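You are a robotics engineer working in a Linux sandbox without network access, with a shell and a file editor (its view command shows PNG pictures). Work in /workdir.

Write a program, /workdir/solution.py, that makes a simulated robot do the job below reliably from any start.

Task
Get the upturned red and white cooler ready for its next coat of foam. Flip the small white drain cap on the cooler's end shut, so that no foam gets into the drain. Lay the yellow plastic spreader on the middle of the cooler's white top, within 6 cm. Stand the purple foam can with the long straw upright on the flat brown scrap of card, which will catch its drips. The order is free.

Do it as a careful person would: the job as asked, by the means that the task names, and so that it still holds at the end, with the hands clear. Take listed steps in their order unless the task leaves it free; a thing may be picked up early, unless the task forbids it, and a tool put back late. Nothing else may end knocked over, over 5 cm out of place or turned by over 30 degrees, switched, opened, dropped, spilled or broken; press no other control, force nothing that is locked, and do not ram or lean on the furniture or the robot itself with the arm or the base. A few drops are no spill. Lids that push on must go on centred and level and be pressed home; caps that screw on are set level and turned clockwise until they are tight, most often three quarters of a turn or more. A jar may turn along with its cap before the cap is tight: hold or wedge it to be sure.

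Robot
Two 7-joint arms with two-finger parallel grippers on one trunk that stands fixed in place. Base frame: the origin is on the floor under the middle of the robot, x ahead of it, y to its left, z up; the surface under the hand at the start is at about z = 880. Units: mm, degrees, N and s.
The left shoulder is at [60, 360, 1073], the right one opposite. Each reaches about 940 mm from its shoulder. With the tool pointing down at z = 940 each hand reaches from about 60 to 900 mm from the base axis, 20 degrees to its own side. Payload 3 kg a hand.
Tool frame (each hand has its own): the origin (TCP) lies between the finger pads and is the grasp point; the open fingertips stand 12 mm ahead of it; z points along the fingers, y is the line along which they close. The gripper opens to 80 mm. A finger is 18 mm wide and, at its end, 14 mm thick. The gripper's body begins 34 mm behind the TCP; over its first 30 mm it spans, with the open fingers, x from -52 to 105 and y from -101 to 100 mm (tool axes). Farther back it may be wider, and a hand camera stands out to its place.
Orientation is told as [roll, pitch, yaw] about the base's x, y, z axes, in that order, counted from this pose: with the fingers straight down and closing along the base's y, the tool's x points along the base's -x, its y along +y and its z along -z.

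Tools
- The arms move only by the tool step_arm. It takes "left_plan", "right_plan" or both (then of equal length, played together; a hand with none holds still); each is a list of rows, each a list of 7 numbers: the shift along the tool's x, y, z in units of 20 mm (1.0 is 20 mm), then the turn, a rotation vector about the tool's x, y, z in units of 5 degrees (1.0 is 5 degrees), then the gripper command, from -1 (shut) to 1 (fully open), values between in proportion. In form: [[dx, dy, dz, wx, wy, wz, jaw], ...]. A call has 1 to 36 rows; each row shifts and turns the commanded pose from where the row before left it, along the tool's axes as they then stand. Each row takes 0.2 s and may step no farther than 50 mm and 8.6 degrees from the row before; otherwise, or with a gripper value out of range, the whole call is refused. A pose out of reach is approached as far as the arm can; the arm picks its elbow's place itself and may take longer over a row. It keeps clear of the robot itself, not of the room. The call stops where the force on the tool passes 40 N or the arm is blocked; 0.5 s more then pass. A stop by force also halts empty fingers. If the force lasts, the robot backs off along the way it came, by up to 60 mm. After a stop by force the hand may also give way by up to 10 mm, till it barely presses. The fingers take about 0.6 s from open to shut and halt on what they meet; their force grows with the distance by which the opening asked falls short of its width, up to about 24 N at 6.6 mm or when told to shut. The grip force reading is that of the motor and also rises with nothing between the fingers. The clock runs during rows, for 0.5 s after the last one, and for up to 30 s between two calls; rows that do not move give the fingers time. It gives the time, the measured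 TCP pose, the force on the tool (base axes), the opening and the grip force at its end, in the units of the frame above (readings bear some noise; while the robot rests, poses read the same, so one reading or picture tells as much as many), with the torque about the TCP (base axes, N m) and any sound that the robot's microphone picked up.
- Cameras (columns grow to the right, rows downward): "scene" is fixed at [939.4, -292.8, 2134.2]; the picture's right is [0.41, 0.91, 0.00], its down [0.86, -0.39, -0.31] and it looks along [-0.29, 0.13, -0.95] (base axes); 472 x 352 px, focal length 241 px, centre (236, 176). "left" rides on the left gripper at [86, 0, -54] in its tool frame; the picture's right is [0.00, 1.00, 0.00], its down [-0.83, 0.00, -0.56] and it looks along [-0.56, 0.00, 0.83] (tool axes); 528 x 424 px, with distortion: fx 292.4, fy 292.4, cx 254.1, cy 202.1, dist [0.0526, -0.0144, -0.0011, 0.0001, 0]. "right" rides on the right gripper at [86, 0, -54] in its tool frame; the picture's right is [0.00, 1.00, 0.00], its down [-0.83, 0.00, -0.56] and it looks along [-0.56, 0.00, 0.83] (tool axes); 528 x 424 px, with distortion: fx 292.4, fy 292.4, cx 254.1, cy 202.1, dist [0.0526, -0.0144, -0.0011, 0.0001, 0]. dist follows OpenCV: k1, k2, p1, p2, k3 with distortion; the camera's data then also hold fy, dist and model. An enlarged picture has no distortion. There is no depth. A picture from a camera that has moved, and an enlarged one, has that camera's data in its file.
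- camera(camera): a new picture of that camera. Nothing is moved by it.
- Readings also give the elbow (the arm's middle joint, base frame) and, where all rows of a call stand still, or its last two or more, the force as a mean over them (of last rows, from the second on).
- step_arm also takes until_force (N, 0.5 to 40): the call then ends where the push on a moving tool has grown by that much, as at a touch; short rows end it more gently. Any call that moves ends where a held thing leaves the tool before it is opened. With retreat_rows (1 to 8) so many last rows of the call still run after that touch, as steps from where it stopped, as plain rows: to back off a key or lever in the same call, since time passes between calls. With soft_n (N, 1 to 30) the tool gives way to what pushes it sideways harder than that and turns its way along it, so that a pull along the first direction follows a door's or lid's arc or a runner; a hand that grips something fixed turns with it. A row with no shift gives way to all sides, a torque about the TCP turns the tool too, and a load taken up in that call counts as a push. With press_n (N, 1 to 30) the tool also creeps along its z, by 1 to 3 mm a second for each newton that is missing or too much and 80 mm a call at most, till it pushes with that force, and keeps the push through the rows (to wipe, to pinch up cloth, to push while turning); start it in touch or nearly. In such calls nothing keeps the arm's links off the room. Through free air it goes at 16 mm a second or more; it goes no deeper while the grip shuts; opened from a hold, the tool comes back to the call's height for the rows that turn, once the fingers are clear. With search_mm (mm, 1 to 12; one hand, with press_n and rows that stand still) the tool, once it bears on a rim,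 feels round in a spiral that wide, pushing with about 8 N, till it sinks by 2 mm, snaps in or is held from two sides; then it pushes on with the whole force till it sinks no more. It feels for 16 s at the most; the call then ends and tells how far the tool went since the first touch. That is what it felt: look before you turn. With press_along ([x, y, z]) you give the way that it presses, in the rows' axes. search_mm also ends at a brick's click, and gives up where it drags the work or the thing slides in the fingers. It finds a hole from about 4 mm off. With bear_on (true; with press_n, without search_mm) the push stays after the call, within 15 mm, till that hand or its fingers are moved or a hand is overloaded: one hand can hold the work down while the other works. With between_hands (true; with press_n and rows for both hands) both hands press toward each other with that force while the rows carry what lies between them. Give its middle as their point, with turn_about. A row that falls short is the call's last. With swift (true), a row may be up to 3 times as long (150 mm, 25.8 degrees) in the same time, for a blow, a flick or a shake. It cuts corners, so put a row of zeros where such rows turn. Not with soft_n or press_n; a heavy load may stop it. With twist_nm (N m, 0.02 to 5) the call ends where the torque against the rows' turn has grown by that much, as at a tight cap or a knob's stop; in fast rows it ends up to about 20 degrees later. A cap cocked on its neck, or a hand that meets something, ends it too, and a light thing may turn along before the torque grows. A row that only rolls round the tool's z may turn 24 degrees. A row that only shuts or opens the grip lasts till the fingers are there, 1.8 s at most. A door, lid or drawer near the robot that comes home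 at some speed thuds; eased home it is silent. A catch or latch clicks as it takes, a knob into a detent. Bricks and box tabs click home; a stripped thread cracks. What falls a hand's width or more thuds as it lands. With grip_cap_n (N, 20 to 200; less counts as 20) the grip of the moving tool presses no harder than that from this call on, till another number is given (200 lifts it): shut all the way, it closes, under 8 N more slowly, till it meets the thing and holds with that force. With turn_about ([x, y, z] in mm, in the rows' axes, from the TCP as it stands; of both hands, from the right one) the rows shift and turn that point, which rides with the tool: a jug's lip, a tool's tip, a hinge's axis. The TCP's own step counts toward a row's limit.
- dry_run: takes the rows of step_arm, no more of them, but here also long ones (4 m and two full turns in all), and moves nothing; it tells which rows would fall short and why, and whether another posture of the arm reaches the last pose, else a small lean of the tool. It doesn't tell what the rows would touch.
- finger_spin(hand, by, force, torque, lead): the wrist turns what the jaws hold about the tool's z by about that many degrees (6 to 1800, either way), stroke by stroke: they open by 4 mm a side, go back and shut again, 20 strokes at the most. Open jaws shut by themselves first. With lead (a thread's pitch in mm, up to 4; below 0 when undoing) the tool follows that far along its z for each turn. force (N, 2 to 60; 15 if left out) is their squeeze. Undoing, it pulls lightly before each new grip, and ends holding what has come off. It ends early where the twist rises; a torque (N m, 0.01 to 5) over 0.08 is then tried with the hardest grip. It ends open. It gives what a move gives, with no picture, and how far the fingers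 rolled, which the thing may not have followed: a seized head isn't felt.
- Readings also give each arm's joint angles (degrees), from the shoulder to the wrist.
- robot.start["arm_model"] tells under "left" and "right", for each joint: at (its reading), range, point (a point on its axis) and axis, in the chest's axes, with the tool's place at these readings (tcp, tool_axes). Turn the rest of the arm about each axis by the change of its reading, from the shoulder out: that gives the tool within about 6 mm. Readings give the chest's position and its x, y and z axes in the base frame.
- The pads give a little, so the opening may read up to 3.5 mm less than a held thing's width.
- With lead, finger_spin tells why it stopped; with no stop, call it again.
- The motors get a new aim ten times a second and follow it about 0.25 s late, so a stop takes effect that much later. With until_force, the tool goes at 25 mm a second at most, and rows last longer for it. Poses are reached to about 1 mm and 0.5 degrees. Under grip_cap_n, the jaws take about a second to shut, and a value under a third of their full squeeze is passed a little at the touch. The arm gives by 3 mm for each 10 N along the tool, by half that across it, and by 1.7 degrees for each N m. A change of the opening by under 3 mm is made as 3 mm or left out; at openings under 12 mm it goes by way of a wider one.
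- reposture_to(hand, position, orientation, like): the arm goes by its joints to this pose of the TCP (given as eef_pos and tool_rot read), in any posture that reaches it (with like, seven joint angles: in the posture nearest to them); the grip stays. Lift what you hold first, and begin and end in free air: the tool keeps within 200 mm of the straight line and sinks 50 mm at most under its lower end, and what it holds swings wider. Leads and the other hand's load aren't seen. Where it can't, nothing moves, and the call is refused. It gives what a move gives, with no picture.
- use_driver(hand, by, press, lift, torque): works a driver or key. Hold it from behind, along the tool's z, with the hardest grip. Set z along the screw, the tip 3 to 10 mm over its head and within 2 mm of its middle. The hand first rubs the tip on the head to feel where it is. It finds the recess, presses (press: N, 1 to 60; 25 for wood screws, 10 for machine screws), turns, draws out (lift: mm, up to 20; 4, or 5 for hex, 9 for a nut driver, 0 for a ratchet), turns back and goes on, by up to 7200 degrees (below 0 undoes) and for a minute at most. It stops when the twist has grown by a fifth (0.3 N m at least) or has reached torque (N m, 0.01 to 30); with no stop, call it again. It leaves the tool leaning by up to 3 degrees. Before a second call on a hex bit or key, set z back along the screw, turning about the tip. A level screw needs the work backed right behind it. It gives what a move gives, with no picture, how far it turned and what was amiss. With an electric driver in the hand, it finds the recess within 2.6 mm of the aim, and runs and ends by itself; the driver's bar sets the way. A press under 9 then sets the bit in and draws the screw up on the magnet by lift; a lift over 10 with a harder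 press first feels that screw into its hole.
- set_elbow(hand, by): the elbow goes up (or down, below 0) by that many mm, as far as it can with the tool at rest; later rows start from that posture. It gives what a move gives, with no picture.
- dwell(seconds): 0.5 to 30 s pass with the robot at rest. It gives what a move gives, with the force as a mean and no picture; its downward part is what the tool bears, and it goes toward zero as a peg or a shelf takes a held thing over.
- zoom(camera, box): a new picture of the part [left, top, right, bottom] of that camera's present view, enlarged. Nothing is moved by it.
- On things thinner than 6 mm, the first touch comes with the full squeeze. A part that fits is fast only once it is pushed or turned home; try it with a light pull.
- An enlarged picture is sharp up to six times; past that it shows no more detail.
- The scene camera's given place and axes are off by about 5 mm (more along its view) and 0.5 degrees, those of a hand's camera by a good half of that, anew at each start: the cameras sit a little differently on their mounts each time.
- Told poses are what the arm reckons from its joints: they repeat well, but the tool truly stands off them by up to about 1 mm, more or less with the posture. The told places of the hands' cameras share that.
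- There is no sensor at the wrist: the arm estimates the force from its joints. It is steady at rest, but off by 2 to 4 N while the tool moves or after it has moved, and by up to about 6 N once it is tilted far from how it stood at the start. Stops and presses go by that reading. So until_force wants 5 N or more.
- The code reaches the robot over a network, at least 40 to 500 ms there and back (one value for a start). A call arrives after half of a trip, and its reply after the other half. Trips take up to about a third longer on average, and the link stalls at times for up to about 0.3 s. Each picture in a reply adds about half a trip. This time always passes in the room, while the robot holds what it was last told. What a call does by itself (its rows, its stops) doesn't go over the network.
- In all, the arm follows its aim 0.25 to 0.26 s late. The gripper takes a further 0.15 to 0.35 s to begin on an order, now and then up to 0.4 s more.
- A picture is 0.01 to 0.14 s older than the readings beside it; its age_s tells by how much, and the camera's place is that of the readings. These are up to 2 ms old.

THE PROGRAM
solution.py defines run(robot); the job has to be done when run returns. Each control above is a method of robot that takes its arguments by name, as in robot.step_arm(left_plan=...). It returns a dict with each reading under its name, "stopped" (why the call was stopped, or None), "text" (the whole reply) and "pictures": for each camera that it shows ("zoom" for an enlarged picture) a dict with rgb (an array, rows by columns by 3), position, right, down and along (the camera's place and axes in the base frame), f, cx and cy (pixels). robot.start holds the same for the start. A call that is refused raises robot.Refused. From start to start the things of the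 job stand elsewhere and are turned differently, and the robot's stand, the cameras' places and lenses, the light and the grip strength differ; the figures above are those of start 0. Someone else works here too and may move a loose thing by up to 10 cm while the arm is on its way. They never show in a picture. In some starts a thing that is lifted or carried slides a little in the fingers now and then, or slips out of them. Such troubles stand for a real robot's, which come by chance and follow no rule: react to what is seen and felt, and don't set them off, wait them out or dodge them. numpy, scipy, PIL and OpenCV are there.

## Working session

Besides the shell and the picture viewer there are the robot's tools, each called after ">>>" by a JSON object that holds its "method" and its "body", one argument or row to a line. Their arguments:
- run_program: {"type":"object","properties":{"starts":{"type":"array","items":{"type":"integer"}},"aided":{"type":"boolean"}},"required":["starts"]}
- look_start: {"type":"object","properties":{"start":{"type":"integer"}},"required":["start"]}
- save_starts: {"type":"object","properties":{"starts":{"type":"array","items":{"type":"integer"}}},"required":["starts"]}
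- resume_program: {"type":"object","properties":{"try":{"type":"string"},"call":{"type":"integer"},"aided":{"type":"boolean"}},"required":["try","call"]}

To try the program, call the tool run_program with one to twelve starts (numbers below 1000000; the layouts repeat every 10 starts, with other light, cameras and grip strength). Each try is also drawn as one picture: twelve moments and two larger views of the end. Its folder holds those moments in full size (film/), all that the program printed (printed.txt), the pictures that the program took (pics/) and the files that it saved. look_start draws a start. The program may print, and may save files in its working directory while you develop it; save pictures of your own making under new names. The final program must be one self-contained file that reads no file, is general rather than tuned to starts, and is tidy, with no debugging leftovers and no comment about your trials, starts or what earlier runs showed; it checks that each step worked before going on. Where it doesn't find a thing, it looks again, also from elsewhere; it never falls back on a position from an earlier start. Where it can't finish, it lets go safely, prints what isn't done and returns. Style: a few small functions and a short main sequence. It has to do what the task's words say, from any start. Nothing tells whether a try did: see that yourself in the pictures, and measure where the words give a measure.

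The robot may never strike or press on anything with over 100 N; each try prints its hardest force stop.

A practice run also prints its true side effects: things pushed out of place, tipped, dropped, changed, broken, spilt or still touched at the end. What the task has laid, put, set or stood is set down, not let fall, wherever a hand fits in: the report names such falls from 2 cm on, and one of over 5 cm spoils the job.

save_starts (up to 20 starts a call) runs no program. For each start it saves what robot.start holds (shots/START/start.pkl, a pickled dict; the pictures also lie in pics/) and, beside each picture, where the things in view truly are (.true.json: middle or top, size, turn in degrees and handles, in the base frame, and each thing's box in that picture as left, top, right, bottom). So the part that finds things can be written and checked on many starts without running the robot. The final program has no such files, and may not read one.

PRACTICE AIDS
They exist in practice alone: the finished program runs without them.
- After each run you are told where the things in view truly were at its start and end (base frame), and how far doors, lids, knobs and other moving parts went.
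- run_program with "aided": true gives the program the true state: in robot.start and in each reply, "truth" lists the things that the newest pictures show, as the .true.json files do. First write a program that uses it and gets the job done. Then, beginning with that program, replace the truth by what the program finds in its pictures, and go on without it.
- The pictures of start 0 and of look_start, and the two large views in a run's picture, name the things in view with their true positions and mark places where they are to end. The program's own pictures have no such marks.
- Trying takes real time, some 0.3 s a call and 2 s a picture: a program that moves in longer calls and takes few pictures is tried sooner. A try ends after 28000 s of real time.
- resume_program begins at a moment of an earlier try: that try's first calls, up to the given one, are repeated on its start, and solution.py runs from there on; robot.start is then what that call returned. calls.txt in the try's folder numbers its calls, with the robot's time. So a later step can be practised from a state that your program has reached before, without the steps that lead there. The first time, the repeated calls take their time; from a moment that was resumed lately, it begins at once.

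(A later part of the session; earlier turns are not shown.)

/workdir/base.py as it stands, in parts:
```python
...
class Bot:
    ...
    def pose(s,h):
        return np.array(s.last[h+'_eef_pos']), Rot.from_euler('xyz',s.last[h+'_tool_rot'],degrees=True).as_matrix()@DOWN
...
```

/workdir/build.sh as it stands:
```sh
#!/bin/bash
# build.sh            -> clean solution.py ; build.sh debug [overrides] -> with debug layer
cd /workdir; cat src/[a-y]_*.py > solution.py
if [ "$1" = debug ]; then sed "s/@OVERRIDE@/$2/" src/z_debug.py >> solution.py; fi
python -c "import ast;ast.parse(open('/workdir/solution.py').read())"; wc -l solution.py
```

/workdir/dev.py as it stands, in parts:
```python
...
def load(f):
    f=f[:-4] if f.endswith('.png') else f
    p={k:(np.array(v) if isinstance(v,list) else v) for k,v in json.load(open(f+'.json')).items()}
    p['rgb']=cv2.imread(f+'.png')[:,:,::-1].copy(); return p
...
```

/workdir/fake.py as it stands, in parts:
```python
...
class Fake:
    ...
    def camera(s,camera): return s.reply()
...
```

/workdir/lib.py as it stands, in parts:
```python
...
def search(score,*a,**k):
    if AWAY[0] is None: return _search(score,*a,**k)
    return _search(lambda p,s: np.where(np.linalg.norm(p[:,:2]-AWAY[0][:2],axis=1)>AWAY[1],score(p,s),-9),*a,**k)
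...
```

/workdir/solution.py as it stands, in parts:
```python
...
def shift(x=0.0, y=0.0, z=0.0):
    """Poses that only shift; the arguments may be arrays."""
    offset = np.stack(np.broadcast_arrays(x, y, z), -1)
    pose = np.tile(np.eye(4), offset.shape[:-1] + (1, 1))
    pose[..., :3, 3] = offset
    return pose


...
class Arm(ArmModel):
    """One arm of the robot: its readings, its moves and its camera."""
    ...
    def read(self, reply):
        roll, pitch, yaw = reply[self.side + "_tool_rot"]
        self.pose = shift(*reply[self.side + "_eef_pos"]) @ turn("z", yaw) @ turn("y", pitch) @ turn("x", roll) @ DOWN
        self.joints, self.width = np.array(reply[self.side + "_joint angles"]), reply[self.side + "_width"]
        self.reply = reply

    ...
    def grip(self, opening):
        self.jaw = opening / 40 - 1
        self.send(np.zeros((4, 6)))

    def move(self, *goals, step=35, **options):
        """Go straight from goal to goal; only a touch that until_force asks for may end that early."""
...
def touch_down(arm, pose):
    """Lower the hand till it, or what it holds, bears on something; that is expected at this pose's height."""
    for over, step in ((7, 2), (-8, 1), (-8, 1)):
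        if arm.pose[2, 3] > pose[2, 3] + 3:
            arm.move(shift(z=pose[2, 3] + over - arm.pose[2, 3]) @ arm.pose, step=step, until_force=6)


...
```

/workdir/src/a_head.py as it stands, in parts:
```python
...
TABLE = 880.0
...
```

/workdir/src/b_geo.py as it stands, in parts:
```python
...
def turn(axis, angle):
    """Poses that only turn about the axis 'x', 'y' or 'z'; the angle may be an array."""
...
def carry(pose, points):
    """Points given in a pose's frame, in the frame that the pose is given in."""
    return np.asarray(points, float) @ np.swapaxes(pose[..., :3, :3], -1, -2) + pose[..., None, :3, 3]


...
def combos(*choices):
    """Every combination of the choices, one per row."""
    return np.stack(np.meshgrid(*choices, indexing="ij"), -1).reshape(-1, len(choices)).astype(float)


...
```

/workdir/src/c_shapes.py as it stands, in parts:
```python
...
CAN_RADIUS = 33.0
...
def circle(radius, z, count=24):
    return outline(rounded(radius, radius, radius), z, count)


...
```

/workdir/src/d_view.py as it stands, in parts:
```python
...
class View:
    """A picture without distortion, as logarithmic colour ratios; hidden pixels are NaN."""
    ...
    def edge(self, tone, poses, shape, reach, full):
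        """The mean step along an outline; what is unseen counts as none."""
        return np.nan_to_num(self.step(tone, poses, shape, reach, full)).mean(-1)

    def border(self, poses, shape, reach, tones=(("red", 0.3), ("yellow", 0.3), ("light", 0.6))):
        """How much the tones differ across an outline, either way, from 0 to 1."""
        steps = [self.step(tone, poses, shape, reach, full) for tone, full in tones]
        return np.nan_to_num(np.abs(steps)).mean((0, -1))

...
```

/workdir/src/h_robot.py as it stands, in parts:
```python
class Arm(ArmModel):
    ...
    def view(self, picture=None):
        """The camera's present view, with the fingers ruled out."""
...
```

```bash
cd /workdir
sed -n 100,112p runs/018_start302/calls.txt; grep -n "w 6[0-9]" runs/018_start303/log.txt | head -2;  grep -n "w 6[0-9]" runs/018_start306/log.txt | head -2; cut -c1-170 runs/018_start306/log.txt | sed -n '/plan stand_can/,$p' | grep -vE "repo|plan Job"
cat src/[a-y]_*.py > solution.py; cat >> solution.py <<'E'

def run(robot):
    arm = Arm.__new__(Arm)
    arm.robot, arm.side, arm.jaw = robot, "right", 1.0
    arm.read(robot.start)
    import pickle
    out = []
    def pic(tag):
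        r = robot.camera(camera="right")
        tr = r["truth"]; tr = tr if isinstance(tr, list) else tr["things"]
        can = [t for t in tr if t["name"] == "expanding foam can"]
        out.append((tag, arm.pose.copy(), arm.width, r["pictures"]["right"], can))
    for k in range(4):
        pic(10 * k)
        arm.move(shift(z=10) @ arm.pose, step=7)
    arm.move(shift(z=-40) @ arm.pose, step=7)
    arm.grip(0); pic("grip")
    arm.move(shift(z=32) @ arm.pose, step=7); pic("lift")
    pickle.dump(out, open("exp.pkl", "wb"))
    print([(o[0], [c["centre"] for c in o[4]]) for o in out])
E
```

```text
100 200.4 s camera
101 202.3 s step_arm
102 202.6 s camera
103 203.0 s camera
104 205.1 s step_arm
105 207.1 s step_arm
106 209.5 s step_arm
107 214.3 s step_arm
108 215.8 s step_arm
109 217.3 s step_arm
110 218.9 s step_arm
111 220.7 s step_arm
112 223.0 s step_arm
101:[ 81  171.7] step r [445.8, 402.0, 1030.7] F [-1.4, 4.3, -4.2] w 65.9 rows 4 
103:[ 82  173.4] step r [446.2, 401.4, 1061.7] F [-2.4, 5.6, -9.2] w 65.9 rows 5 
98:[ 84  143.6] step r [384.5, 374.9, 1029.9] F [-0.2, 1.2, -1.1] w 65.8 rows 4 
100:[ 85  146.0] step r [384.4, 374.6, 1062.3] F [0.2, 3.2, -6.2] w 65.8 rows 5 
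[ 69  122.6] plan stand_can right [[ 37.2  83.6 -23.6]] [  80.5    9.4   -8.4   93.5  -54.8   36.3 -110.7] room [5.2] 1.7s
[ 76  134.9] find_can 2 [389.5 378.7] fit 0.50 err [1.5 1.7] 0.2s
[ 76  134.9] find_straw 2 68.0 fit 1.35 err [1.] 0.0s
[ 77  138.5] step r [318.5, 325.2, 1029.9] F [0.3, 1.7, -0.7] w 80.0 rows 11 
[ 79  138.5] find_can 1 [387.3 377.6] fit 0.61 err [-0.7  0.6] 0.1s
[ 79  138.5] find_straw 2 70.0 fit 1.00 err [3.] 0.0s
[ 80  139.9] step r [344.1, 344.3, 1030.2] F [0.3, 0.9, -1.6] w 80.0 rows 2 
[ 82  139.9] find_can 1 [388.6 377.8] fit 0.65 err [0.6 0.8] 0.3s
[ 82  139.9] find_straw 2 71.0 fit 1.00 err [4.] 0.1s
[ 83  141.8] step r [384.7, 374.1, 1030.0] F [-0.5, 1.4, -1.1] w 80.0 rows 5 
[ 84  143.6] step r [384.5, 374.9, 1029.9] F [-0.2, 1.2, -1.1] w 65.8 rows 4 
[ 85  146.0]    TRUTH expanding foam can [388.0, 377.0, 987.0] -> [387.0, 376.0, 990.0] -113.0 0 None
[ 85  146.0] step r [384.4, 374.6, 1062.3] F [0.2, 3.2, -6.2] w 65.8 rows 5 
[ 86  151.2]    TRUTH expanding foam can [387.0, 376.0, 990.0] -> [387.0, 218.0, 989.0] -137.0 0 None
[ 86  151.2] step r [383.0, 217.0, 1061.9] F [-0.3, 2.9, -4.5] w 65.8 rows 23 
[ 87  152.3] step r [383.2, 217.0, 1061.9] F [-0.4, 2.7, -1.2] w 65.8 rows 11 stopped in row 3 (right hand): the force on the tool changed by as muc
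[ 88  153.8] step r [383.3, 216.9, 1061.8] F [-0.2, 3.1, -0.4] w 65.8 rows 36 stopped in row 5 (right hand): the force on the tool changed by as muc
[ 89  155.4] step r [383.4, 216.8, 1061.8] F [-0.4, 3.0, -0.3] w 65.8 rows 36 stopped in row 5 (right hand): the force on the tool changed by as muc
[ 90  157.1] step r [383.4, 216.8, 1061.8] F [-0.4, 2.9, -0.8] w 79.8 rows 4 
[ 91  158.9] step r [302.1, 197.2, 1061.6] F [1.3, 2.1, -1.0] w 79.8 rows 6 
[ 92  161.1] step r [300.8, 196.8, 1321.3] F [-0.2, 2.0, -1.9] w 79.8 rows 8 
[ 96  165.6] find_can 2 [389.6 219.7] fit 0.64 err [2.6 1.7] 0.4s
[ 96  165.6] find_straw 2 46.0 fit 1.00 err [3.] 0.0s
[ 98  165.6] find_card 2 [383.7 216.8 -72.7] fit 0.25 err [-0.3 -0.2 -2.7] 1.2s
[ 98  165.6] find_card 2 [383.5 216.6 -72.9] fit 0.25 err [-0.5 -0.4 -2.9] 0.1s
[100  165.6] find_spreader 2 [652.8 -53.1 -24. ] fit 0.16 err [-3.2 13.9 -1. ] 0.4s
[102  165.6] find_spreader 2 [486.1 -66.9 -68.5] fit 0.17 err [-169.9    0.1  -45.5] 1.6s
[105  171.7] find_spreader 2 [654.1 -66.8 -23.3] fit 0.34 err [-1.9  0.2 -0.3] 0.4s
[107  171.7] find_spreader 2 [ 564.6  144.2 -154.7] fit 0.07 err [ -91.4  211.2 -131.7] 1.7s
[110  175.3] find_spreader 2 [654.3 -65.6 -23.1] fit 0.29 err [-1.7  1.4 -0.1] 0.4s
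[112  175.3] find_spreader 2 [ 469.1  185.1 -160.2] fit 0.08 err [-186.9  252.1 -137.2] 1.2s
[117  182.9] find_spreader 2 [652.9 -53.1 -23.9] fit 0.16 err [-3.1 13.9 -0.9] 0.5s
[119  182.9] find_spreader 2 [ 558.5  249.6 -168.5] fit 0.09 err [ -97.5  316.6 -145.5] 0.8s
[125  192.2] find_spreader 2 [652.8 -52.5 -23.5] fit 0.16 err [-3.2 14.5 -0.5] 0.4s
[127  192.2] find_spreader 2 [476.1 -81.1 116.2] fit 0.20 err [-179.9  -14.1  139.2] 0.7s
[130  197.3] find_spreader 2 [654.2 -66.7 -24.2] fit 0.57 err [-1.8  0.3 -1.2] 0.4s
[130  197.3] real 356
```

>>> {"method": "resume_program", "body": {
  "try": "018_start302",
  "call": 104,
  "aided": true
}}

```text
start 302: the program ran to its end; ended at 219 s after 13 calls; force stops 0; side effects: foam can is still touched; picture: runs/019_start302/film.png
truly, at the start (base frame, mm): drain cap middle [612.0, 34.0, 1132.0], turned to 132.0 degrees (shut 0.0, open 140.0); plastic spreader middle [610.0, -262.0, 884.0], turned 158.0 degrees; steel-belted cooler middle [869.0, -165.0, 1052.0], turned 106.0 degrees; expanding foam can middle [576.0, 295.0, 987.0], turned 160.0 degrees; scrap card middle [609.0, 161.0, 881.0], turned -81.0 degrees; straw tip middle [661.0, 264.0, 1218.0], slid to 0.0 (shut 0.0, open 8.0); foam trigger middle [593.0, 289.0, 1133.0], slid to -0.0 (shut 0.0, open 4.0)
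truly, at the end (base frame, mm): drain cap middle [627.0, 15.0, 1130.0], turned to -0.0 degrees (shut 0.0, open 140.0); plastic spreader middle [854.0, -166.0, 1198.0], turned -155.0 degrees; steel-belted cooler middle [870.0, -164.0, 1052.0], turned 106.0 degrees; expanding foam can middle [574.0, 294.0, 987.0], turned 159.0 degrees; scrap card middle [609.0, 161.0, 881.0], turned -81.0 degrees; foam trigger middle [591.0, 290.0, 1133.0], slid to -0.0 (shut 0.0, open 4.0); straw tip middle [658.0, 264.0, 1219.0], slid to 0.0 (shut 0.0, open 8.0); masking tape middle [600.0, 450.0, 892.0], turned 90.0 degrees; marker pen middle [787.0, 231.0, 889.0], turned 42.0 degrees; drain end carrying handle middle [786.0, 124.0, 942.0], turned to -0.0 degrees (shut 0.0, open 168.0); wooden paint paddle middle [665.0, 550.0, 886.0], turned 92.0 degrees; lid middle [590.0, 620.0, 953.0], turned 90.0 degrees; small white enamel tin middle [590.0, 620.0, 915.0], turned 90.0 degrees; paint brush middle [725.0, 570.0, 887.0], turned 95.0 degrees; cleaner spray bottle middle [600.0, 770.0, 992.0], turned 110.0 degrees
truly, parts that move: drain cap turns from 0 (shut) to 140 (open) degrees: 132 at the start, -0 to 132 on the way, -0 at the end; straw tip slides from 0 (shut) to 8 (open) mm: 0 at the start, 0 to 0 on the way, 0 at the end; foam trigger slides from 0 (shut) to 4 (open) mm: -0 at the start, -0 to -0 on the way, -0 at the end; drain end carrying handle turns from 0 (shut) to 168 (open) degrees: -0 at the start, -0 to -0 on the way, -0 at the end; cooler lid turns from 0 (shut) to 100 (open) degrees: -0 at the start, -0 to -0 on the way, -0 at the end
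[(0, [[576.0, 295.0, 987.0]]), (10, [[576.0, 295.0, 987.0]]), (20, [[576.0, 295.0, 987.0]]), (30, [[576.0, 295.0, 987.0]]), ('grip', [[576.0, 296.0, 987.0]]), ('lift', [[574.0, 294.0, 987.0]])]
```

>>> {"method": "resume_program", "body": {
  "try": "018_start306",
  "call": 83,
  "aided": true
}}

```text
start 306: the program ran to its end; ended at 151 s after 13 calls; force stops 0; side effects: foam can is still touched; picture: runs/020_start306/film.png
truly, at the start (base frame, mm): drain cap middle [412.0, 134.0, 1132.0], turned to 132.0 degrees (shut 0.0, open 140.0); plastic spreader middle [378.0, -237.0, 884.0], turned -37.0 degrees; steel-belted cooler middle [669.0, -65.0, 1052.0], turned 106.0 degrees; expanding foam can middle [388.0, 377.0, 987.0], turned -113.0 degrees; scrap card middle [384.0, 217.0, 881.0], turned 110.0 degrees; straw tip middle [424.0, 460.0, 1218.0], slid to 0.0 (shut 0.0, open 8.0); foam trigger middle [395.0, 394.0, 1133.0], slid to -0.0 (shut 0.0, open 4.0)
truly, at the end (base frame, mm): drain cap middle [426.0, 114.0, 1130.0], turned to -0.0 degrees (shut 0.0, open 140.0); plastic spreader middle [656.0, -67.0, 1198.0], turned -23.0 degrees; steel-belted cooler middle [669.0, -64.0, 1052.0], turned 106.0 degrees; expanding foam can middle [386.0, 376.0, 990.0], turned -112.0 degrees; scrap card middle [384.0, 217.0, 881.0], turned 110.0 degrees; foam trigger middle [393.0, 393.0, 1136.0], slid to -0.0 (shut 0.0, open 4.0); straw tip middle [421.0, 460.0, 1221.0], slid to 0.0 (shut 0.0, open 8.0); masking tape middle [400.0, 550.0, 892.0], turned 90.0 degrees; marker pen middle [587.0, 331.0, 889.0], turned 42.0 degrees; drain end carrying handle middle [585.0, 223.0, 942.0], turned to -0.0 degrees (shut 0.0,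 open 168.0); wooden paint paddle middle [465.0, 650.0, 886.0], turned 92.0 degrees; lid middle [390.0, 720.0, 953.0], turned 90.0 degrees; paint brush middle [525.0, 670.0, 887.0], turned 95.0 degrees; small white enamel tin middle [390.0, 720.0, 915.0], turned 90.0 degrees; bench brush middle [792.0, 315.0, 903.0], turned 94.0 degrees
truly, parts that move: drain cap turns from 0 (shut) to 140 (open) degrees: 132 at the start, -0 to 132 on the way, -0 at the end; straw tip slides from 0 (shut) to 8 (open) mm: 0 at the start, 0 to 0 on the way, 0 at the end; foam trigger slides from 0 (shut) to 4 (open) mm: -0 at the start, -0 to -0 on the way, -0 at the end; drain end carrying handle turns from 0 (shut) to 168 (open) degrees: -0 at the start, -0 to -0 on the way, -0 at the end; cooler lid turns from 0 (shut) to 100 (open) degrees: -0 at the start, -0 to -0 on the way, -0 at the end; tool case clasp turns from 0 (shut) to 75 (open) degrees: 0 at the start, 0 to 0 on the way, 0 at the end; tool case lid turns from 0 (shut) to 105 (open) degrees: -0 at the start, -0 to -0 on the way, -0 at the end
[(0, [[388.0, 377.0, 987.0]]), (10, [[388.0, 377.0, 987.0]]), (20, [[388.0, 377.0, 987.0]]), (30, [[388.0, 377.0, 987.0]]), ('grip', [[388.0, 377.0, 987.0]]), ('lift', [[385.0, 376.0, 990.0]])]
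```

>>> {"method": "resume_program", "body": {
  "try": "018_start303",
  "call": 80,
  "aided": true
}}

```text
start 303: the program ran to its end; ended at 182 s after 13 calls; force stops 0; side effects: foam can is still touched; picture: runs/021_start303/film.png
truly, at the start (base frame, mm): drain cap middle [512.0, 234.0, 1132.0], turned to 132.0 degrees (shut 0.0, open 140.0); plastic spreader middle [474.0, -145.0, 884.0], turned -46.0 degrees; steel-belted cooler middle [769.0, 35.0, 1052.0], turned 106.0 degrees; expanding foam can middle [451.0, 404.0, 987.0], turned 73.0 degrees; scrap card middle [491.0, 221.0, 881.0], turned -67.0 degrees; straw tip middle [425.0, 317.0, 1218.0], slid to 0.0 (shut 0.0, open 8.0); foam trigger middle [446.0, 387.0, 1133.0], slid to -0.0 (shut 0.0, open 4.0)
truly, at the end (base frame, mm): drain cap middle [526.0, 214.0, 1130.0], turned to -0.0 degrees (shut 0.0, open 140.0); plastic spreader middle [765.0, 36.0, 1198.0], turned 36.0 degrees; steel-belted cooler middle [769.0, 35.0, 1052.0], turned 106.0 degrees; expanding foam can middle [450.0, 405.0, 998.0], turned 72.0 degrees; scrap card middle [491.0, 221.0, 881.0], turned -67.0 degrees; foam trigger middle [444.0, 387.0, 1144.0], slid to -0.0 (shut 0.0, open 4.0); straw tip middle [422.0, 318.0, 1229.0], slid to 0.0 (shut 0.0, open 8.0); drain end carrying handle middle [684.0, 323.0, 942.0], turned to -0.0 degrees (shut 0.0, open 168.0); marker pen middle [687.0, 431.0, 889.0], turned 42.0 degrees; masking tape middle [500.0, 650.0, 892.0], turned 90.0 degrees; wooden paint paddle middle [565.0, 750.0, 886.0], turned 92.0 degrees; lid middle [490.0, 820.0, 953.0], turned 90.0 degrees; small white enamel tin middle [490.0, 820.0, 915.0], turned 90.0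 degrees
truly, parts that move: drain cap turns from 0 (shut) to 140 (open) degrees: 132 at the start, -0 to 132 on the way, -0 at the end; straw tip slides from 0 (shut) to 8 (open) mm: 0 at the start, 0 to 0 on the way, 0 at the end; foam trigger slides from 0 (shut) to 4 (open) mm: -0 at the start, -0 to -0 on the way, -0 at the end; drain end carrying handle turns from 0 (shut) to 168 (open) degrees: -0 at the start, -0 to -0 on the way, -0 at the end; cooler lid turns from 0 (shut) to 100 (open) degrees: -0 at the start, -0 to -0 on the way, -0 at the end
[(0, [[451.0, 404.0, 987.0]]), (10, [[451.0, 404.0, 987.0]]), (20, [[451.0, 404.0, 987.0]]), (30, [[451.0, 404.0, 987.0]]), ('grip', [[450.0, 405.0, 987.0]]), ('lift', [[450.0, 405.0, 998.0]])]
```

```bash
cd /workdir; ./build.sh; cat lib.py; cat > t34.py <<'E'
import pickle, numpy as np, cv2
rows=[]
for d in ("019_start302","020_start306","021_start303"):
    out=pickle.load(open(f"runs/{d}/exp.pkl","rb"))
    rows.append(np.hstack([cv2.resize(np.asarray(o[3]["rgb"],np.uint8),(352,283)) for o in (out[0],out[3],out[4],out[5])]))
cv2.imwrite("view/a.png",np.vstack(rows)[...,::-1])
E
python t34.py
```

```text
976 solution.py
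import glob,sys,time
for f in sorted(glob.glob('/workdir/src/[a-y]_*.py')): exec(compile(open(f).read(),f,'exec'))
from dev import *
np.set_printoptions(suppress=True,precision=1,linewidth=200)
wrap=lambda a,m=360:(a+m/2)%m-m/2
def entries(name,pat='runs/*/log.pkl'):
    for f in sorted(glob.glob(pat)):
        for e in pickle.load(open(f,'rb')):
            if e['name']==name: e['run']=f.split('/')[1]; yield e
def unpack(e,masks=True):
    out=[]
    for p,m,h in e['views']:
        p=dict(p); p['rgb']=cv2.imdecode(p['rgb'],1); v=View(p,m); v.pic=p
        if masks: v.hidden=cv2.imdecode(h,0)
        out.append(v)
    return out
def crop(v,P,half,size=200,im=None):
    """enlarged cut round world point P, half = mm"""
    im=shown(v.pic) if im is None else im
    u,w,d=v.pixels(np.eye(4),[P]); r=max(8,half*v.focal/max(d[0],30))
    k=size/2/r; M=np.array([[k,0,size/2-k*u[0]],[0,k,size/2-k*w[0]]],float)
    return cv2.warpAffine(im,M,(size,size),flags=cv2.INTER_CUBIC),M
def mark(im,M,v,T,P,col=(0,255,0)):
    u,w,d=v.pixels(T,P)
    for a,b,c in zip(u,w,d):
        x,y=M@(a,b,1)
        if c>5 and abs(x)<3000 and abs(y)<3000: cv2.circle(im,(int(round(x)),int(round(y))),1,col,-1)
def sheet(ims,n,out):
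    while len(ims)%n: ims.append(np.zeros_like(ims[0]))
    cv2.imwrite(out,np.vstack([np.hstack(ims[i:i+n]) for i in range(0,len(ims),n)]))
def label(im,t): cv2.putText(im,t,(2,12),0,0.42,(0,255,255),1); return im
def room_of(e):
    tr=e['truth']; r=Room()
    t=tr['steel-belted cooler']; r.cooler=np.r_[np.add(t['centre'][:2],(1,-4)),t['yaw']-90]
    g=lambda k,o=0: np.r_[tr[k]['centre'][:2],tr[k]['yaw']+o].astype(float) if k in tr else None
    r.can=g('expanding foam can',180); r.card=g('scrap card'); r.spreader=g('plastic spreader')
    return r
def masked(e,can=True):
    V=unpack(e); r=room_of(e)
    for v in V:
        v.hide(carry(on_table(r.cooler), np.r_[COOLER_TOP[0], COOLER_RIM[0], COOLER_FOOT[0]]))
        if can: v.hide(carry(on_table(r.can), np.r_[circle(CAN_RADIUS + 2, 0)[0], circle(CAN_RADIUS + 2, 205)[0]]))
    return V,r
_search=search
AWAY=[None,50]
def search(score,*a,**k):
    if AWAY[0] is None: return _search(score,*a,**k)
    return _search(lambda p,s: np.where(np.linalg.norm(p[:,:2]-AWAY[0][:2],axis=1)>AWAY[1],score(p,s),-9),*a,**k)
def false_best(f,true,*a,r=50):
    AWAY[:]=true,r
    try: return f(*a)
    finally: AWAY[0]=None
```

View /workdir/view/a.png

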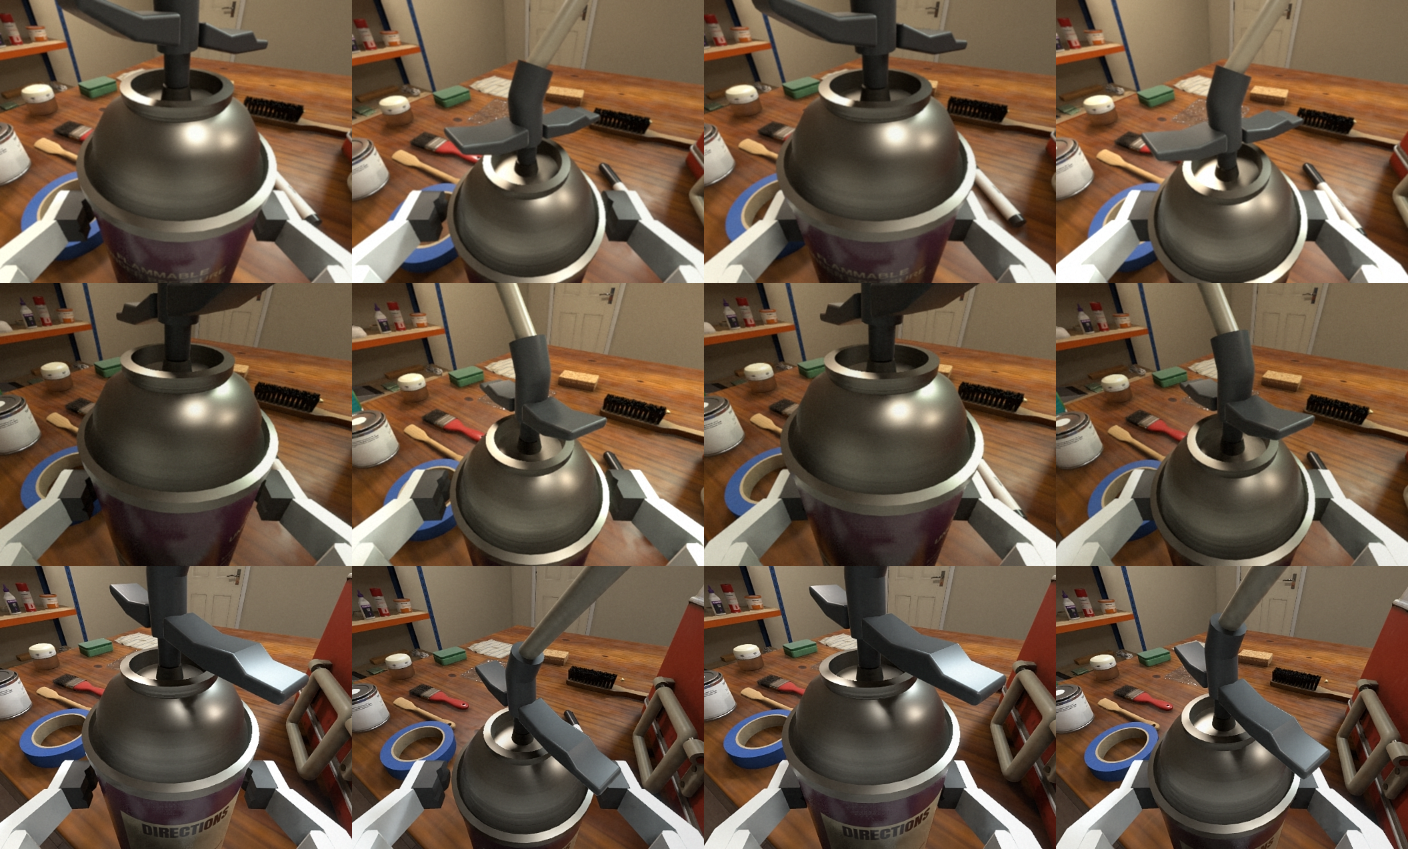

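```bash
cd /workdir; cat > t35.py <<'E'
from lib import *
def find_can_height(view, place):
    rim, collar = circle(34.5, 189.5, 40), circle(14, 211, 20)
    arc = circle(CAN_RADIUS, 186, 40)[0]
    toward = view.eye[:2] - place[:2]
    arc = arc[arc[:, :2] @ toward > 0.6 * CAN_RADIUS * np.linalg.norm(toward)]
    up = np.tile((0, 0, 1.0), (len(arc), 1))
    def parts(p, scale):
        poses, reach = shift(*p.T), max(1.5, 3 * scale)
        return (-view.edge("red", poses, rim, reach, 0.2), view.edge("red", poses, (arc, up), reach, 0.25),
                -view.edge("light", poses, (arc, up), reach, 0.5), view.border(poses, rim, reach))
    def score(p, scale):
        return np.mean(np.array(parts(p, scale))[USE], 0)
    p, f = search(score, (*place[:2], TABLE + place[2]-15), (2, 2, 33), (2, 2, 3), rounds=3)
    zs=np.arange(-48,18.)+place[2]+TABLE; P=np.c_[np.tile(p[:2],(len(zs),1)),zs]
    s=score(P,0.5); other=s[np.abs(zs-p[2])>10].max()
    return p, f, other, np.array(parts(p[None],0.5))[:,0]
for USE in ([0],[1],[0,1],[0,1,2],[0,1,3]):
  print(USE)
  for d in ("019_start302","020_start306","021_start303"):
    out=pickle.load(open(f"runs/{d}/exp.pkl","rb"))
    st=pickle.load(open(f"runs/018_{d[4:]}/log.pkl","rb"))
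    e=[e for e in st if e['name']=='find_can' and len(e['views'])==1][-1]
    mount=e['views'][0][1]
    line=[]
    for tag,pose,w,pic,can in out:
        v=View(pic,mount)
        ax=carry(pose,[(-150,0,5)])[0]; ax[2]-=TABLE
        p,f,o,parts=find_can_height(v,ax)
        line.append(f"{p[2]-TABLE-(can[0]['centre'][2]-987):5.1f} {f:.2f}/{o:.2f}")
    print(d,' | '.join(line))
E
OMP_NUM_THREADS=1 python t35.py
```

```text
[0]
019_start302   0.7 0.44/0.11 |   1.8 0.42/0.14 |   2.5 0.45/0.13 |   1.5 0.40/0.16 |   1.5 0.43/0.15 |  -0.7 0.31/0.17
020_start306   2.8 0.51/0.15 |   2.5 0.45/0.10 |   3.5 0.45/0.11 |   2.5 0.40/0.15 |   2.5 0.48/0.16 |   1.0 0.33/0.14
021_start303   2.7 0.49/0.14 |   4.2 0.35/0.14 |  17.5 0.47/0.16 |  13.4 0.44/0.25 |   3.4 0.45/0.10 |  15.3 0.50/0.17
[1]
019_start302   0.7 0.71/0.31 |   0.9 0.67/0.08 |   8.0 0.48/0.10 |   2.5 0.36/0.09 |  -0.0 0.58/0.19 |   8.3 0.37/0.07
020_start306   1.7 0.72/0.14 |   7.0 0.83/0.15 |   0.5 0.59/0.04 |   8.5 0.54/0.05 |   1.9 0.56/0.25 |   7.6 0.43/0.08
021_start303   4.7 0.75/0.22 |   0.6 0.72/0.16 |   1.0 0.69/0.07 |  -2.2 0.63/0.06 |   3.4 0.65/0.16 |  -0.8 0.59/0.08
[0, 1]
019_start302   1.2 0.56/0.16 |   2.4 0.50/0.05 |   1.0 0.37/0.10 |   2.5 0.33/0.08 |   1.5 0.49/0.03 |   3.2 0.23/0.10
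020_start306   2.8 0.59/0.09 |   4.0 0.61/0.07 |   1.4 0.45/0.09 |   4.5 0.39/0.12 |   1.9 0.52/0.09 |   7.6 0.29/0.09
021_start303   3.2 0.61/0.06 |   9.2 0.52/0.13 |  -2.0 0.46/0.14 |  -2.2 0.50/0.11 |   3.0 0.54/0.06 |  14.7 0.42/0.08
[0, 1, 2]
019_start302   1.2 0.68/0.24 |   2.9 0.56/0.06 |   2.5 0.50/0.11 |   2.5 0.40/0.13 |   2.4 0.56/0.17 |   4.7 0.26/0.16
020_start306   1.7 0.70/0.07 |   4.4 0.68/0.10 |   5.9 0.53/0.13 |   6.4 0.53/0.12 |   2.5 0.64/0.15 |   5.1 0.36/0.16
021_start303   3.2 0.70/0.15 |  -2.4 0.55/0.11 |  -2.0 0.55/0.15 |   0.8 0.60/0.18 |   3.0 0.63/0.15 |   7.2 0.55/0.11
[0, 1, 3]
019_start302   1.2 0.50/0.18 |   2.4 0.47/0.15 |   2.0 0.41/0.18 |   2.5 0.37/0.15 |   0.4 0.46/0.13 |   3.2 0.28/0.16
020_start306   2.8 0.55/0.16 |   4.0 0.55/0.16 |   3.5 0.45/0.12 |   4.5 0.42/0.15 |   2.5 0.49/0.16 |   4.6 0.32/0.17
021_start303   3.2 0.56/0.13 |   9.2 0.49/0.22 |  -3.1 0.44/0.21 |  -0.1 0.46/0.21 |   3.0 0.52/0.12 |  14.2 0.42/0.19
```

```bash
cd /workdir; cat > expcan.sh <<'F'
cat src/[a-y]_*.py > solution.py; cat >> solution.py <<E

def run(robot):
    arm = Arm.__new__(Arm)
    arm.robot, arm.side, arm.jaw = robot, "right", 1.0
    arm.read(robot.start)
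    import pickle
    out = []
    def pic(tag):
        r = robot.camera(camera="right")
        tr = r["truth"]; tr = tr if isinstance(tr, list) else tr["things"]
        can = [t for t in tr if t["name"] == "expanding foam can"]
        out.append((tag, arm.pose.copy(), arm.width, r["pictures"]["right"], can))
        print(tag, "hand", round(arm.pose[2, 3] - TABLE, 1), "w", arm.width, "can", [(c["centre"][2] - 987, c["tilt"]) for c in can])
    try:
        arm.move(shift(z=$1) @ arm.pose, step=7)
        for k in range(3):
            start = arm.pose.copy()
            arm.grip(0); pic("grip")
            arm.move(shift(z=$2) @ arm.pose, step=7); pic("lift")
            arm.move(arm.pose @ shift(z=-40), arm.pose, step=7); pic("carry")
            touch_down(arm, start); arm.grip(80); arm.move(start)
    except Trouble as t:
        print(t); pic("trouble")
    pickle.dump(out, open("exp.pkl", "wb"))
E
F
bash expcan.sh 18 32
```

```text
(no output)
```

>>> {"method": "resume_program", "body": {
  "try": "018_start306",
  "call": 83,
  "aided": true
}}

```text
start 306: the program ran to its end; ended at 188 s after 32 calls; force stops 0; side effects: none; picture: runs/022_start306/film.png
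truly, at the start (base frame, mm): drain cap middle [412.0, 134.0, 1132.0], turned to 132.0 degrees (shut 0.0, open 140.0); plastic spreader middle [378.0, -237.0, 884.0], turned -37.0 degrees; steel-belted cooler middle [669.0, -65.0, 1052.0], turned 106.0 degrees; expanding foam can middle [388.0, 377.0, 987.0], turned -113.0 degrees; scrap card middle [384.0, 217.0, 881.0], turned 110.0 degrees; straw tip middle [424.0, 460.0, 1218.0], slid to 0.0 (shut 0.0, open 8.0); foam trigger middle [395.0, 394.0, 1133.0], slid to -0.0 (shut 0.0, open 4.0)
truly, at the end (base frame, mm): drain cap middle [426.0, 114.0, 1130.0], turned to -0.0 degrees (shut 0.0, open 140.0); plastic spreader middle [656.0, -67.0, 1198.0], turned -23.0 degrees; steel-belted cooler middle [669.0, -64.0, 1052.0], turned 106.0 degrees; expanding foam can middle [388.0, 378.0, 987.0], turned -115.0 degrees; scrap card middle [384.0, 217.0, 881.0], turned 110.0 degrees; foam trigger middle [395.0, 394.0, 1133.0], slid to -0.0 (shut 0.0, open 4.0); straw tip middle [425.0, 460.0, 1218.0], slid to 0.0 (shut 0.0, open 8.0); masking tape middle [400.0, 550.0, 892.0], turned 90.0 degrees; marker pen middle [587.0, 331.0, 889.0], turned 42.0 degrees; crumb of old foam middle [585.0, 422.0, 884.0], turned 110.0 degrees; drain end carrying handle middle [585.0, 223.0, 942.0], turned to -0.0 degrees (shut 0.0, open 168.0); wooden paint paddle middle [465.0, 650.0, 886.0], turned 92.0 degrees; lid middle [390.0, 720.0, 953.0], turned 90.0 degrees; paint brush middle [525.0, 670.0, 887.0], turned 95.0 degrees; small white enamel tin middle [390.0, 720.0, 915.0], turned 90.0 degrees; bench brush middle [792.0, 315.0, 903.0], turned 94.0 degrees
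truly, parts that move: drain cap turns from 0 (shut) to 140 (open) degrees: 132 at the start, -0 to 132 on the way, -0 at the end; straw tip slides from 0 (shut) to 8 (open) mm: 0 at the start, 0 to 0 on the way, 0 at the end; foam trigger slides from 0 (shut) to 4 (open) mm: -0 at the start, -0 to -0 on the way, -0 at the end; drain end carrying handle turns from 0 (shut) to 168 (open) degrees: -0 at the start, -0 to -0 on the way, -0 at the end; cleaner spray bottle trigger turns from 0 (shut) to 20 (open) degrees: -0 at the start, -0 to -0 on the way, -0 at the end
grip hand 167.7 w 65.8 can [(0.0, 0)]
lift hand 199.9 w 65.8 can [(32.0, 0)]
carry hand 199.7 w 65.8 can [(32.0, 0)]
grip hand 167.9 w 66.0 can [(0.0, 0)]
lift hand 199.5 w 66.0 can [(31.0, 0)]
carry hand 199.3 w 66.0 can [(31.0, 0)]
grip hand 167.8 w 66.0 can [(0.0, 0)]
lift hand 199.9 w 65.8 can [(13.0, 0)]
carry hand 198.8 w 65.8 can [(12.0, 0)]
```

>>> {"method": "resume_program", "body": {
  "try": "018_start302",
  "call": 104,
  "aided": true
}}

```text
start 302: the program ran to its end; ended at 260 s after 32 calls; force stops 0; side effects: none; picture: runs/023_start302/film.png
truly, at the start (base frame, mm): drain cap middle [612.0, 34.0, 1132.0], turned to 132.0 degrees (shut 0.0, open 140.0); plastic spreader middle [610.0, -262.0, 884.0], turned 158.0 degrees; steel-belted cooler middle [869.0, -165.0, 1052.0], turned 106.0 degrees; expanding foam can middle [576.0, 295.0, 987.0], turned 160.0 degrees; scrap card middle [609.0, 161.0, 881.0], turned -81.0 degrees; straw tip middle [661.0, 264.0, 1218.0], slid to 0.0 (shut 0.0, open 8.0); foam trigger middle [593.0, 289.0, 1133.0], slid to -0.0 (shut 0.0, open 4.0)
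truly, at the end (base frame, mm): drain cap middle [627.0, 15.0, 1130.0], turned to -0.0 degrees (shut 0.0, open 140.0); plastic spreader middle [854.0, -166.0, 1198.0], turned -155.0 degrees; steel-belted cooler middle [870.0, -164.0, 1052.0], turned 106.0 degrees; expanding foam can middle [577.0, 296.0, 987.0], turned 161.0 degrees; scrap card middle [609.0, 161.0, 881.0], turned -81.0 degrees; foam trigger middle [594.0, 290.0, 1133.0], slid to -0.0 (shut 0.0, open 4.0); straw tip middle [663.0, 266.0, 1218.0], slid to 0.0 (shut 0.0, open 8.0); masking tape middle [600.0, 450.0, 892.0], turned 90.0 degrees; marker pen middle [787.0, 231.0, 889.0], turned 42.0 degrees; drain end carrying handle middle [786.0, 124.0, 942.0], turned to -0.0 degrees (shut 0.0, open 168.0); wooden paint paddle middle [665.0, 550.0, 886.0], turned 92.0 degrees; lid middle [590.0, 620.0, 953.0], turned 90.0 degrees; small white enamel tin middle [590.0, 620.0, 915.0], turned 90.0 degrees; paint brush middle [725.0, 570.0, 887.0], turned 95.0 degrees; cleaner spray bottle trigger middle [610.0, 741.0, 1060.0], turned to -0.0 degrees (shut 0.0, open 20.0); bench brush middle [992.0, 215.0, 903.0], turned 94.0 degrees
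truly, parts that move: drain cap turns from 0 (shut) to 140 (open) degrees: 132 at the start, -0 to 132 on the way, -0 at the end; straw tip slides from 0 (shut) to 8 (open) mm: 0 at the start, 0 to 0 on the way, 0 at the end; foam trigger slides from 0 (shut) to 4 (open) mm: -0 at the start, -0 to -0 on the way, -0 at the end; drain end carrying handle turns from 0 (shut) to 168 (open) degrees: -0 at the start, -0 to -0 on the way, -0 at the end; cleaner spray bottle trigger turns from 0 (shut) to 20 (open) degrees: -0 at the start, -0 to -0 on the way, -0 at the end
grip hand 168.3 w 65.9 can [(0.0, 0)]
lift hand 200.0 w 65.9 can [(31.0, 0)]
carry hand 200.1 w 65.5 can [(29.0, 1)]
grip hand 168.3 w 65.5 can [(0.0, 0)]
lift hand 199.8 w 65.5 can [(31.0, 0)]
carry hand 200.0 w 65.5 can [(32.0, 0)]
grip hand 169.2 w 65.5 can [(0.0, 0)]
lift hand 205.3 w 52.3 can [(0.0, 0)]
carry hand 206.4 w 50.7 can [(0.0, 0)]
```

```bash
cd /workdir; ./build.sh
cat > t35.py <<'E'
from lib import *
def find_can_slide(view, tool, full=False):
    rim, arc = circle(34.5, 189.5, 40), circle(CAN_RADIUS, 186, 40)[0]
    arc = arc[arc[:, 0] > 20]
    band = arc, np.tile((0, 0, 1.0), (len(arc), 1))
    slide, y, z = combos(np.arange(-24, 40), (-2, 0, 2), (2, 3.5, 5, 6.5, 8)).T
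    poses = tool @ shift(-150 - slide, y, z) @ turn("y", 90)
    parts = np.array([-view.edge("red", poses, rim, R, 0.2), view.edge("red", poses, band, R, 0.25), -view.edge("light", poses, band, R, 0.5), view.border(poses, rim, R)])
    fits = parts[USE].mean(0); b=fits.argmax()
    return slide[b], fits[b], fits[np.abs(slide-slide[b])>10].max()
for R in (1.5,2.5):
 for USE in ([0,1],[0,1,2],[0,2],[0,1,2,3]):
  print(R,USE)
  for f in sorted(glob.glob("runs/*/exp.pkl")):
    d=f.split('/')[1]
    out=pickle.load(open(f,"rb"))
    st=pickle.load(open(f"runs/018_{d[4:]}/log.pkl","rb"))
    e=[e for e in st if e['name']=='find_can' and len(e['views'])==1][-1]
    mount=e['views'][0][1]
    line=[]
    for tag,pose,w,pic,can in out:
        v=View(pic,mount)
        true=pose[2,3]-TABLE-150-(can[0]['centre'][2]-987)
        if true>45: continue
        s,f,o=find_can_slide(v,pose)
        line.append(f"{true:2.0f}:{s-true:3.0f} {f*100:.0f}/{o*100:.0f}")
    print(d[:3],' | '.join(line))
E
OMP_NUM_THREADS=1 python t35.py
```

```text
976 solution.py
1.5 [0, 1]
019  0: -1 51/30 | 10: -2 45/33 | 20: -2 36/24 | 30: -1 28/18 |  0: -1 44/25 | 31: -0 17/12
020 -0: -3 49/25 | 10: -4 57/42 | 20: -1 41/29 | 30: -6 34/21 | -0: -2 42/26 | 29: -3 25/21
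021  0: -1 57/22 | 11: -5 47/21 | 20:-16 39/38 | 30:  2 40/38 |  0: -3 45/16 | 22:-15 38/38
022 18: -1 43/27 | 18: -1 48/26 | 18: -1 43/23 | 18: -4 46/29 | 18: -4 48/21 | 18: -4 47/28 | 18: -2 45/42 | 37:  0 31/25 | 37: -8 33/21
023 18: -3 39/26 | 19: -6 36/27 | 21: -3 37/29 | 18: -5 36/23 | 19: -6 31/24 | 18: -5 33/25 | 19: -2 35/23
1.5 [0, 1, 2]
019  0: -1 61/35 | 10: -2 52/43 | 20: -4 47/37 | 30: -6 33/22 |  0: -1 54/30 | 31: -9 22/18
020 -0: -1 62/27 | 10: -7 61/55 | 20: -1 50/39 | 30: -6 53/31 | -0: -2 50/29 | 29: -3 33/19
021  0: -1 67/36 | 11:  2 49/45 | 20: -4 46/43 | 30: -1 50/47 |  0: -3 53/20 | 22:-16 47/46
022 18: -1 50/38 | 18: -1 55/42 | 18: -1 52/35 | 18: -4 51/37 | 18: -0 52/50 | 18:  4 53/48 | 18: -6 55/38 | 37: -7 48/25 | 37: -8 51/17
023 18: -3 50/34 | 19: -2 47/34 | 21: -3 45/39 | 18: -5 47/36 | 19: -5 42/36 | 18: -4 43/36 | 19: -5 46/36
1.5 [0, 2]
019  0: -1 62/33 | 10: -2 49/40 | 20: -0 53/47 | 30: -3 38/28 |  0: -1 55/27 | 31:  4 32/25
020 -0: -1 59/24 | 10: -7 56/46 | 20: -4 58/45 | 30: -6 56/44 | -0: -2 50/27 | 29: -3 37/26
021  0: -2 65/25 | 11: -5 48/37 | 20: -4 51/42 | 30: -1 59/51 |  0: -4 55/24 | 22:-16 57/48
022 18: -4 53/41 | 18: -4 59/43 | 18: -4 60/40 | 18: -3 58/47 | 18: -4 59/41 | 18: -3 62/48 | 18: -5 54/47 | 37: -7 53/24 | 37: -8 54/25
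023 18: -3 55/40 | 19: -2 53/36 | 21: -3 51/40 | 18: -5 51/41 | 19: -5 52/39 | 18: -4 54/40 | 19: -0 50/44
1.5 [0, 1, 2, 3]
019  0: -1 56/35 | 10: -2 49/42 | 20: -4 47/36 | 30: -1 36/29 |  0: -1 50/30 | 31: -1 24/21
020 -0: -1 56/28 | 10: -4 56/47 | 20: -1 49/39 | 30: -6 50/31 | -0: -2 47/28 | 29: -3 35/23
021  0: -1 63/35 | 11:  2 47/44 | 20:  2 44/43 | 30: -1 47/47 |  0: -3 51/22 | 22:-16 48/44
022 18: -1 48/36 | 18: -1 52/41 | 18: -1 49/35 | 18: -5 49/37 | 18: -4 50/36 | 18: -3 50/39 | 18: -6 51/37 | 37: -7 45/26 | 37: -8 46/20
023 18: -3 48/34 | 19: -2 46/33 | 21: -3 45/38 | 18: -5 47/36 | 19: -5 41/35 | 18: -3 43/36 | 19: -5 46/36
2.5 [0, 1]
019  0: -0 56/32 | 10: -4 54/43 | 20: -2 48/33 | 30: -6 34/24 |  0: -0 53/32 | 31: -1 24/16
020 -0: -3 57/33 | 10: -4 60/48 | 20: -2 51/39 | 30: -4 46/31 | -0: -2 49/30 | 29: -4 31/20
021  0: -1 61/28 | 11: -2 52/47 | 20:  4 51/50 | 30:-12 53/50 |  0: -6 51/40 | 22:-13 51/43
022 18: -8 55/44 | 18: -2 54/38 | 18: -6 54/38 | 18: -7 58/49 | 18: -4 56/38 | 18: -5 60/41 | 18: -6 56/35 | 37: -5 43/26 | 37: -6 44/29
023 18: -3 45/31 | 19: -7 44/35 | 21: -3 42/34 | 18: -5 44/32 | 19: -5 43/28 | 18: -4 45/29 | 19: -4 43/30
2.5 [0, 1, 2]
019  0: -0 68/40 | 10: -3 61/54 | 20: -2 63/47 | 30: -6 42/30 |  0: -0 67/39 | 31: -1 29/23
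020 -0: -3 70/39 | 10: -5 68/60 | 20: -2 66/51 | 30: -7 54/39 | -0: -2 61/36 | 29: -4 38/26
021  0: -2 73/38 | 11: -3 59/46 | 20:  4 58/54 | 30:  1 60/56 |  0: -3 61/31 | 22:-16 58/57
022 18: -1 63/49 | 18: -3 65/55 | 18: -1 64/49 | 18: -5 67/53 | 18: -6 67/56 | 18: -5 67/53 | 18: -7 65/49 | 37: -6 52/39 | 37: -9 53/32
023 18: -3 60/46 | 19: -4 58/44 | 21: -1 57/47 | 18: -5 56/48 | 19: -6 53/44 | 18: -4 53/48 | 19: -5 54/47
2.5 [0, 2]
019  0: -0 65/36 | 10: -4 56/50 | 20: -2 66/54 | 30: -4 41/30 |  0: -0 69/35 | 31: -1 33/31
020 -0: -3 70/36 | 10: -6 68/54 | 20: -3 69/52 | 30: -2 59/45 | -0: -2 64/34 | 29: -2 39/37
021  0: -3 72/25 | 11:  0 57/47 | 20:-18 56/55 | 30: -0 60/55 |  0: -2 61/24 | 22:-17 69/55
022 18: -8 64/53 | 18: -3 66/50 | 18: -4 65/49 | 18: -6 68/51 | 18: -6 70/49 | 18: -6 68/52 | 18: -5 66/58 | 37: -8 53/29 | 37: -9 55/37
023 18: -4 64/50 | 19: -4 62/45 | 21: -2 62/53 | 18: -2 60/49 | 19: -5 55/50 | 18: -4 57/52 | 19: -5 58/49
2.5 [0, 1, 2, 3]
019  0: -0 62/40 | 10: -4 58/51 | 20: -2 59/44 | 30: -6 41/32 |  0: -0 61/38 | 31: -1 30/25
020 -0: -3 63/39 | 10: -5 63/55 | 20: -2 62/48 | 30: -5 52/38 | -0: -2 56/36 | 29: -4 39/29
021  0: -2 68/38 | 11: -3 57/45 | 20:  4 55/53 | 30:  1 54/53 |  0: -3 58/32 | 22:-16 57/54
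022 18: -1 59/48 | 18: -3 62/52 | 18: -1 60/47 | 18: -5 63/51 | 18: -6 63/53 | 18: -5 64/51 | 18: -4 61/50 | 37: -6 49/37 | 37: -9 50/34
023 18: -3 58/44 | 19: -4 56/43 | 21: -1 55/46 | 18: -2 55/45 | 19: -6 51/41 | 18: -4 50/44 | 19: -3 53/44
```

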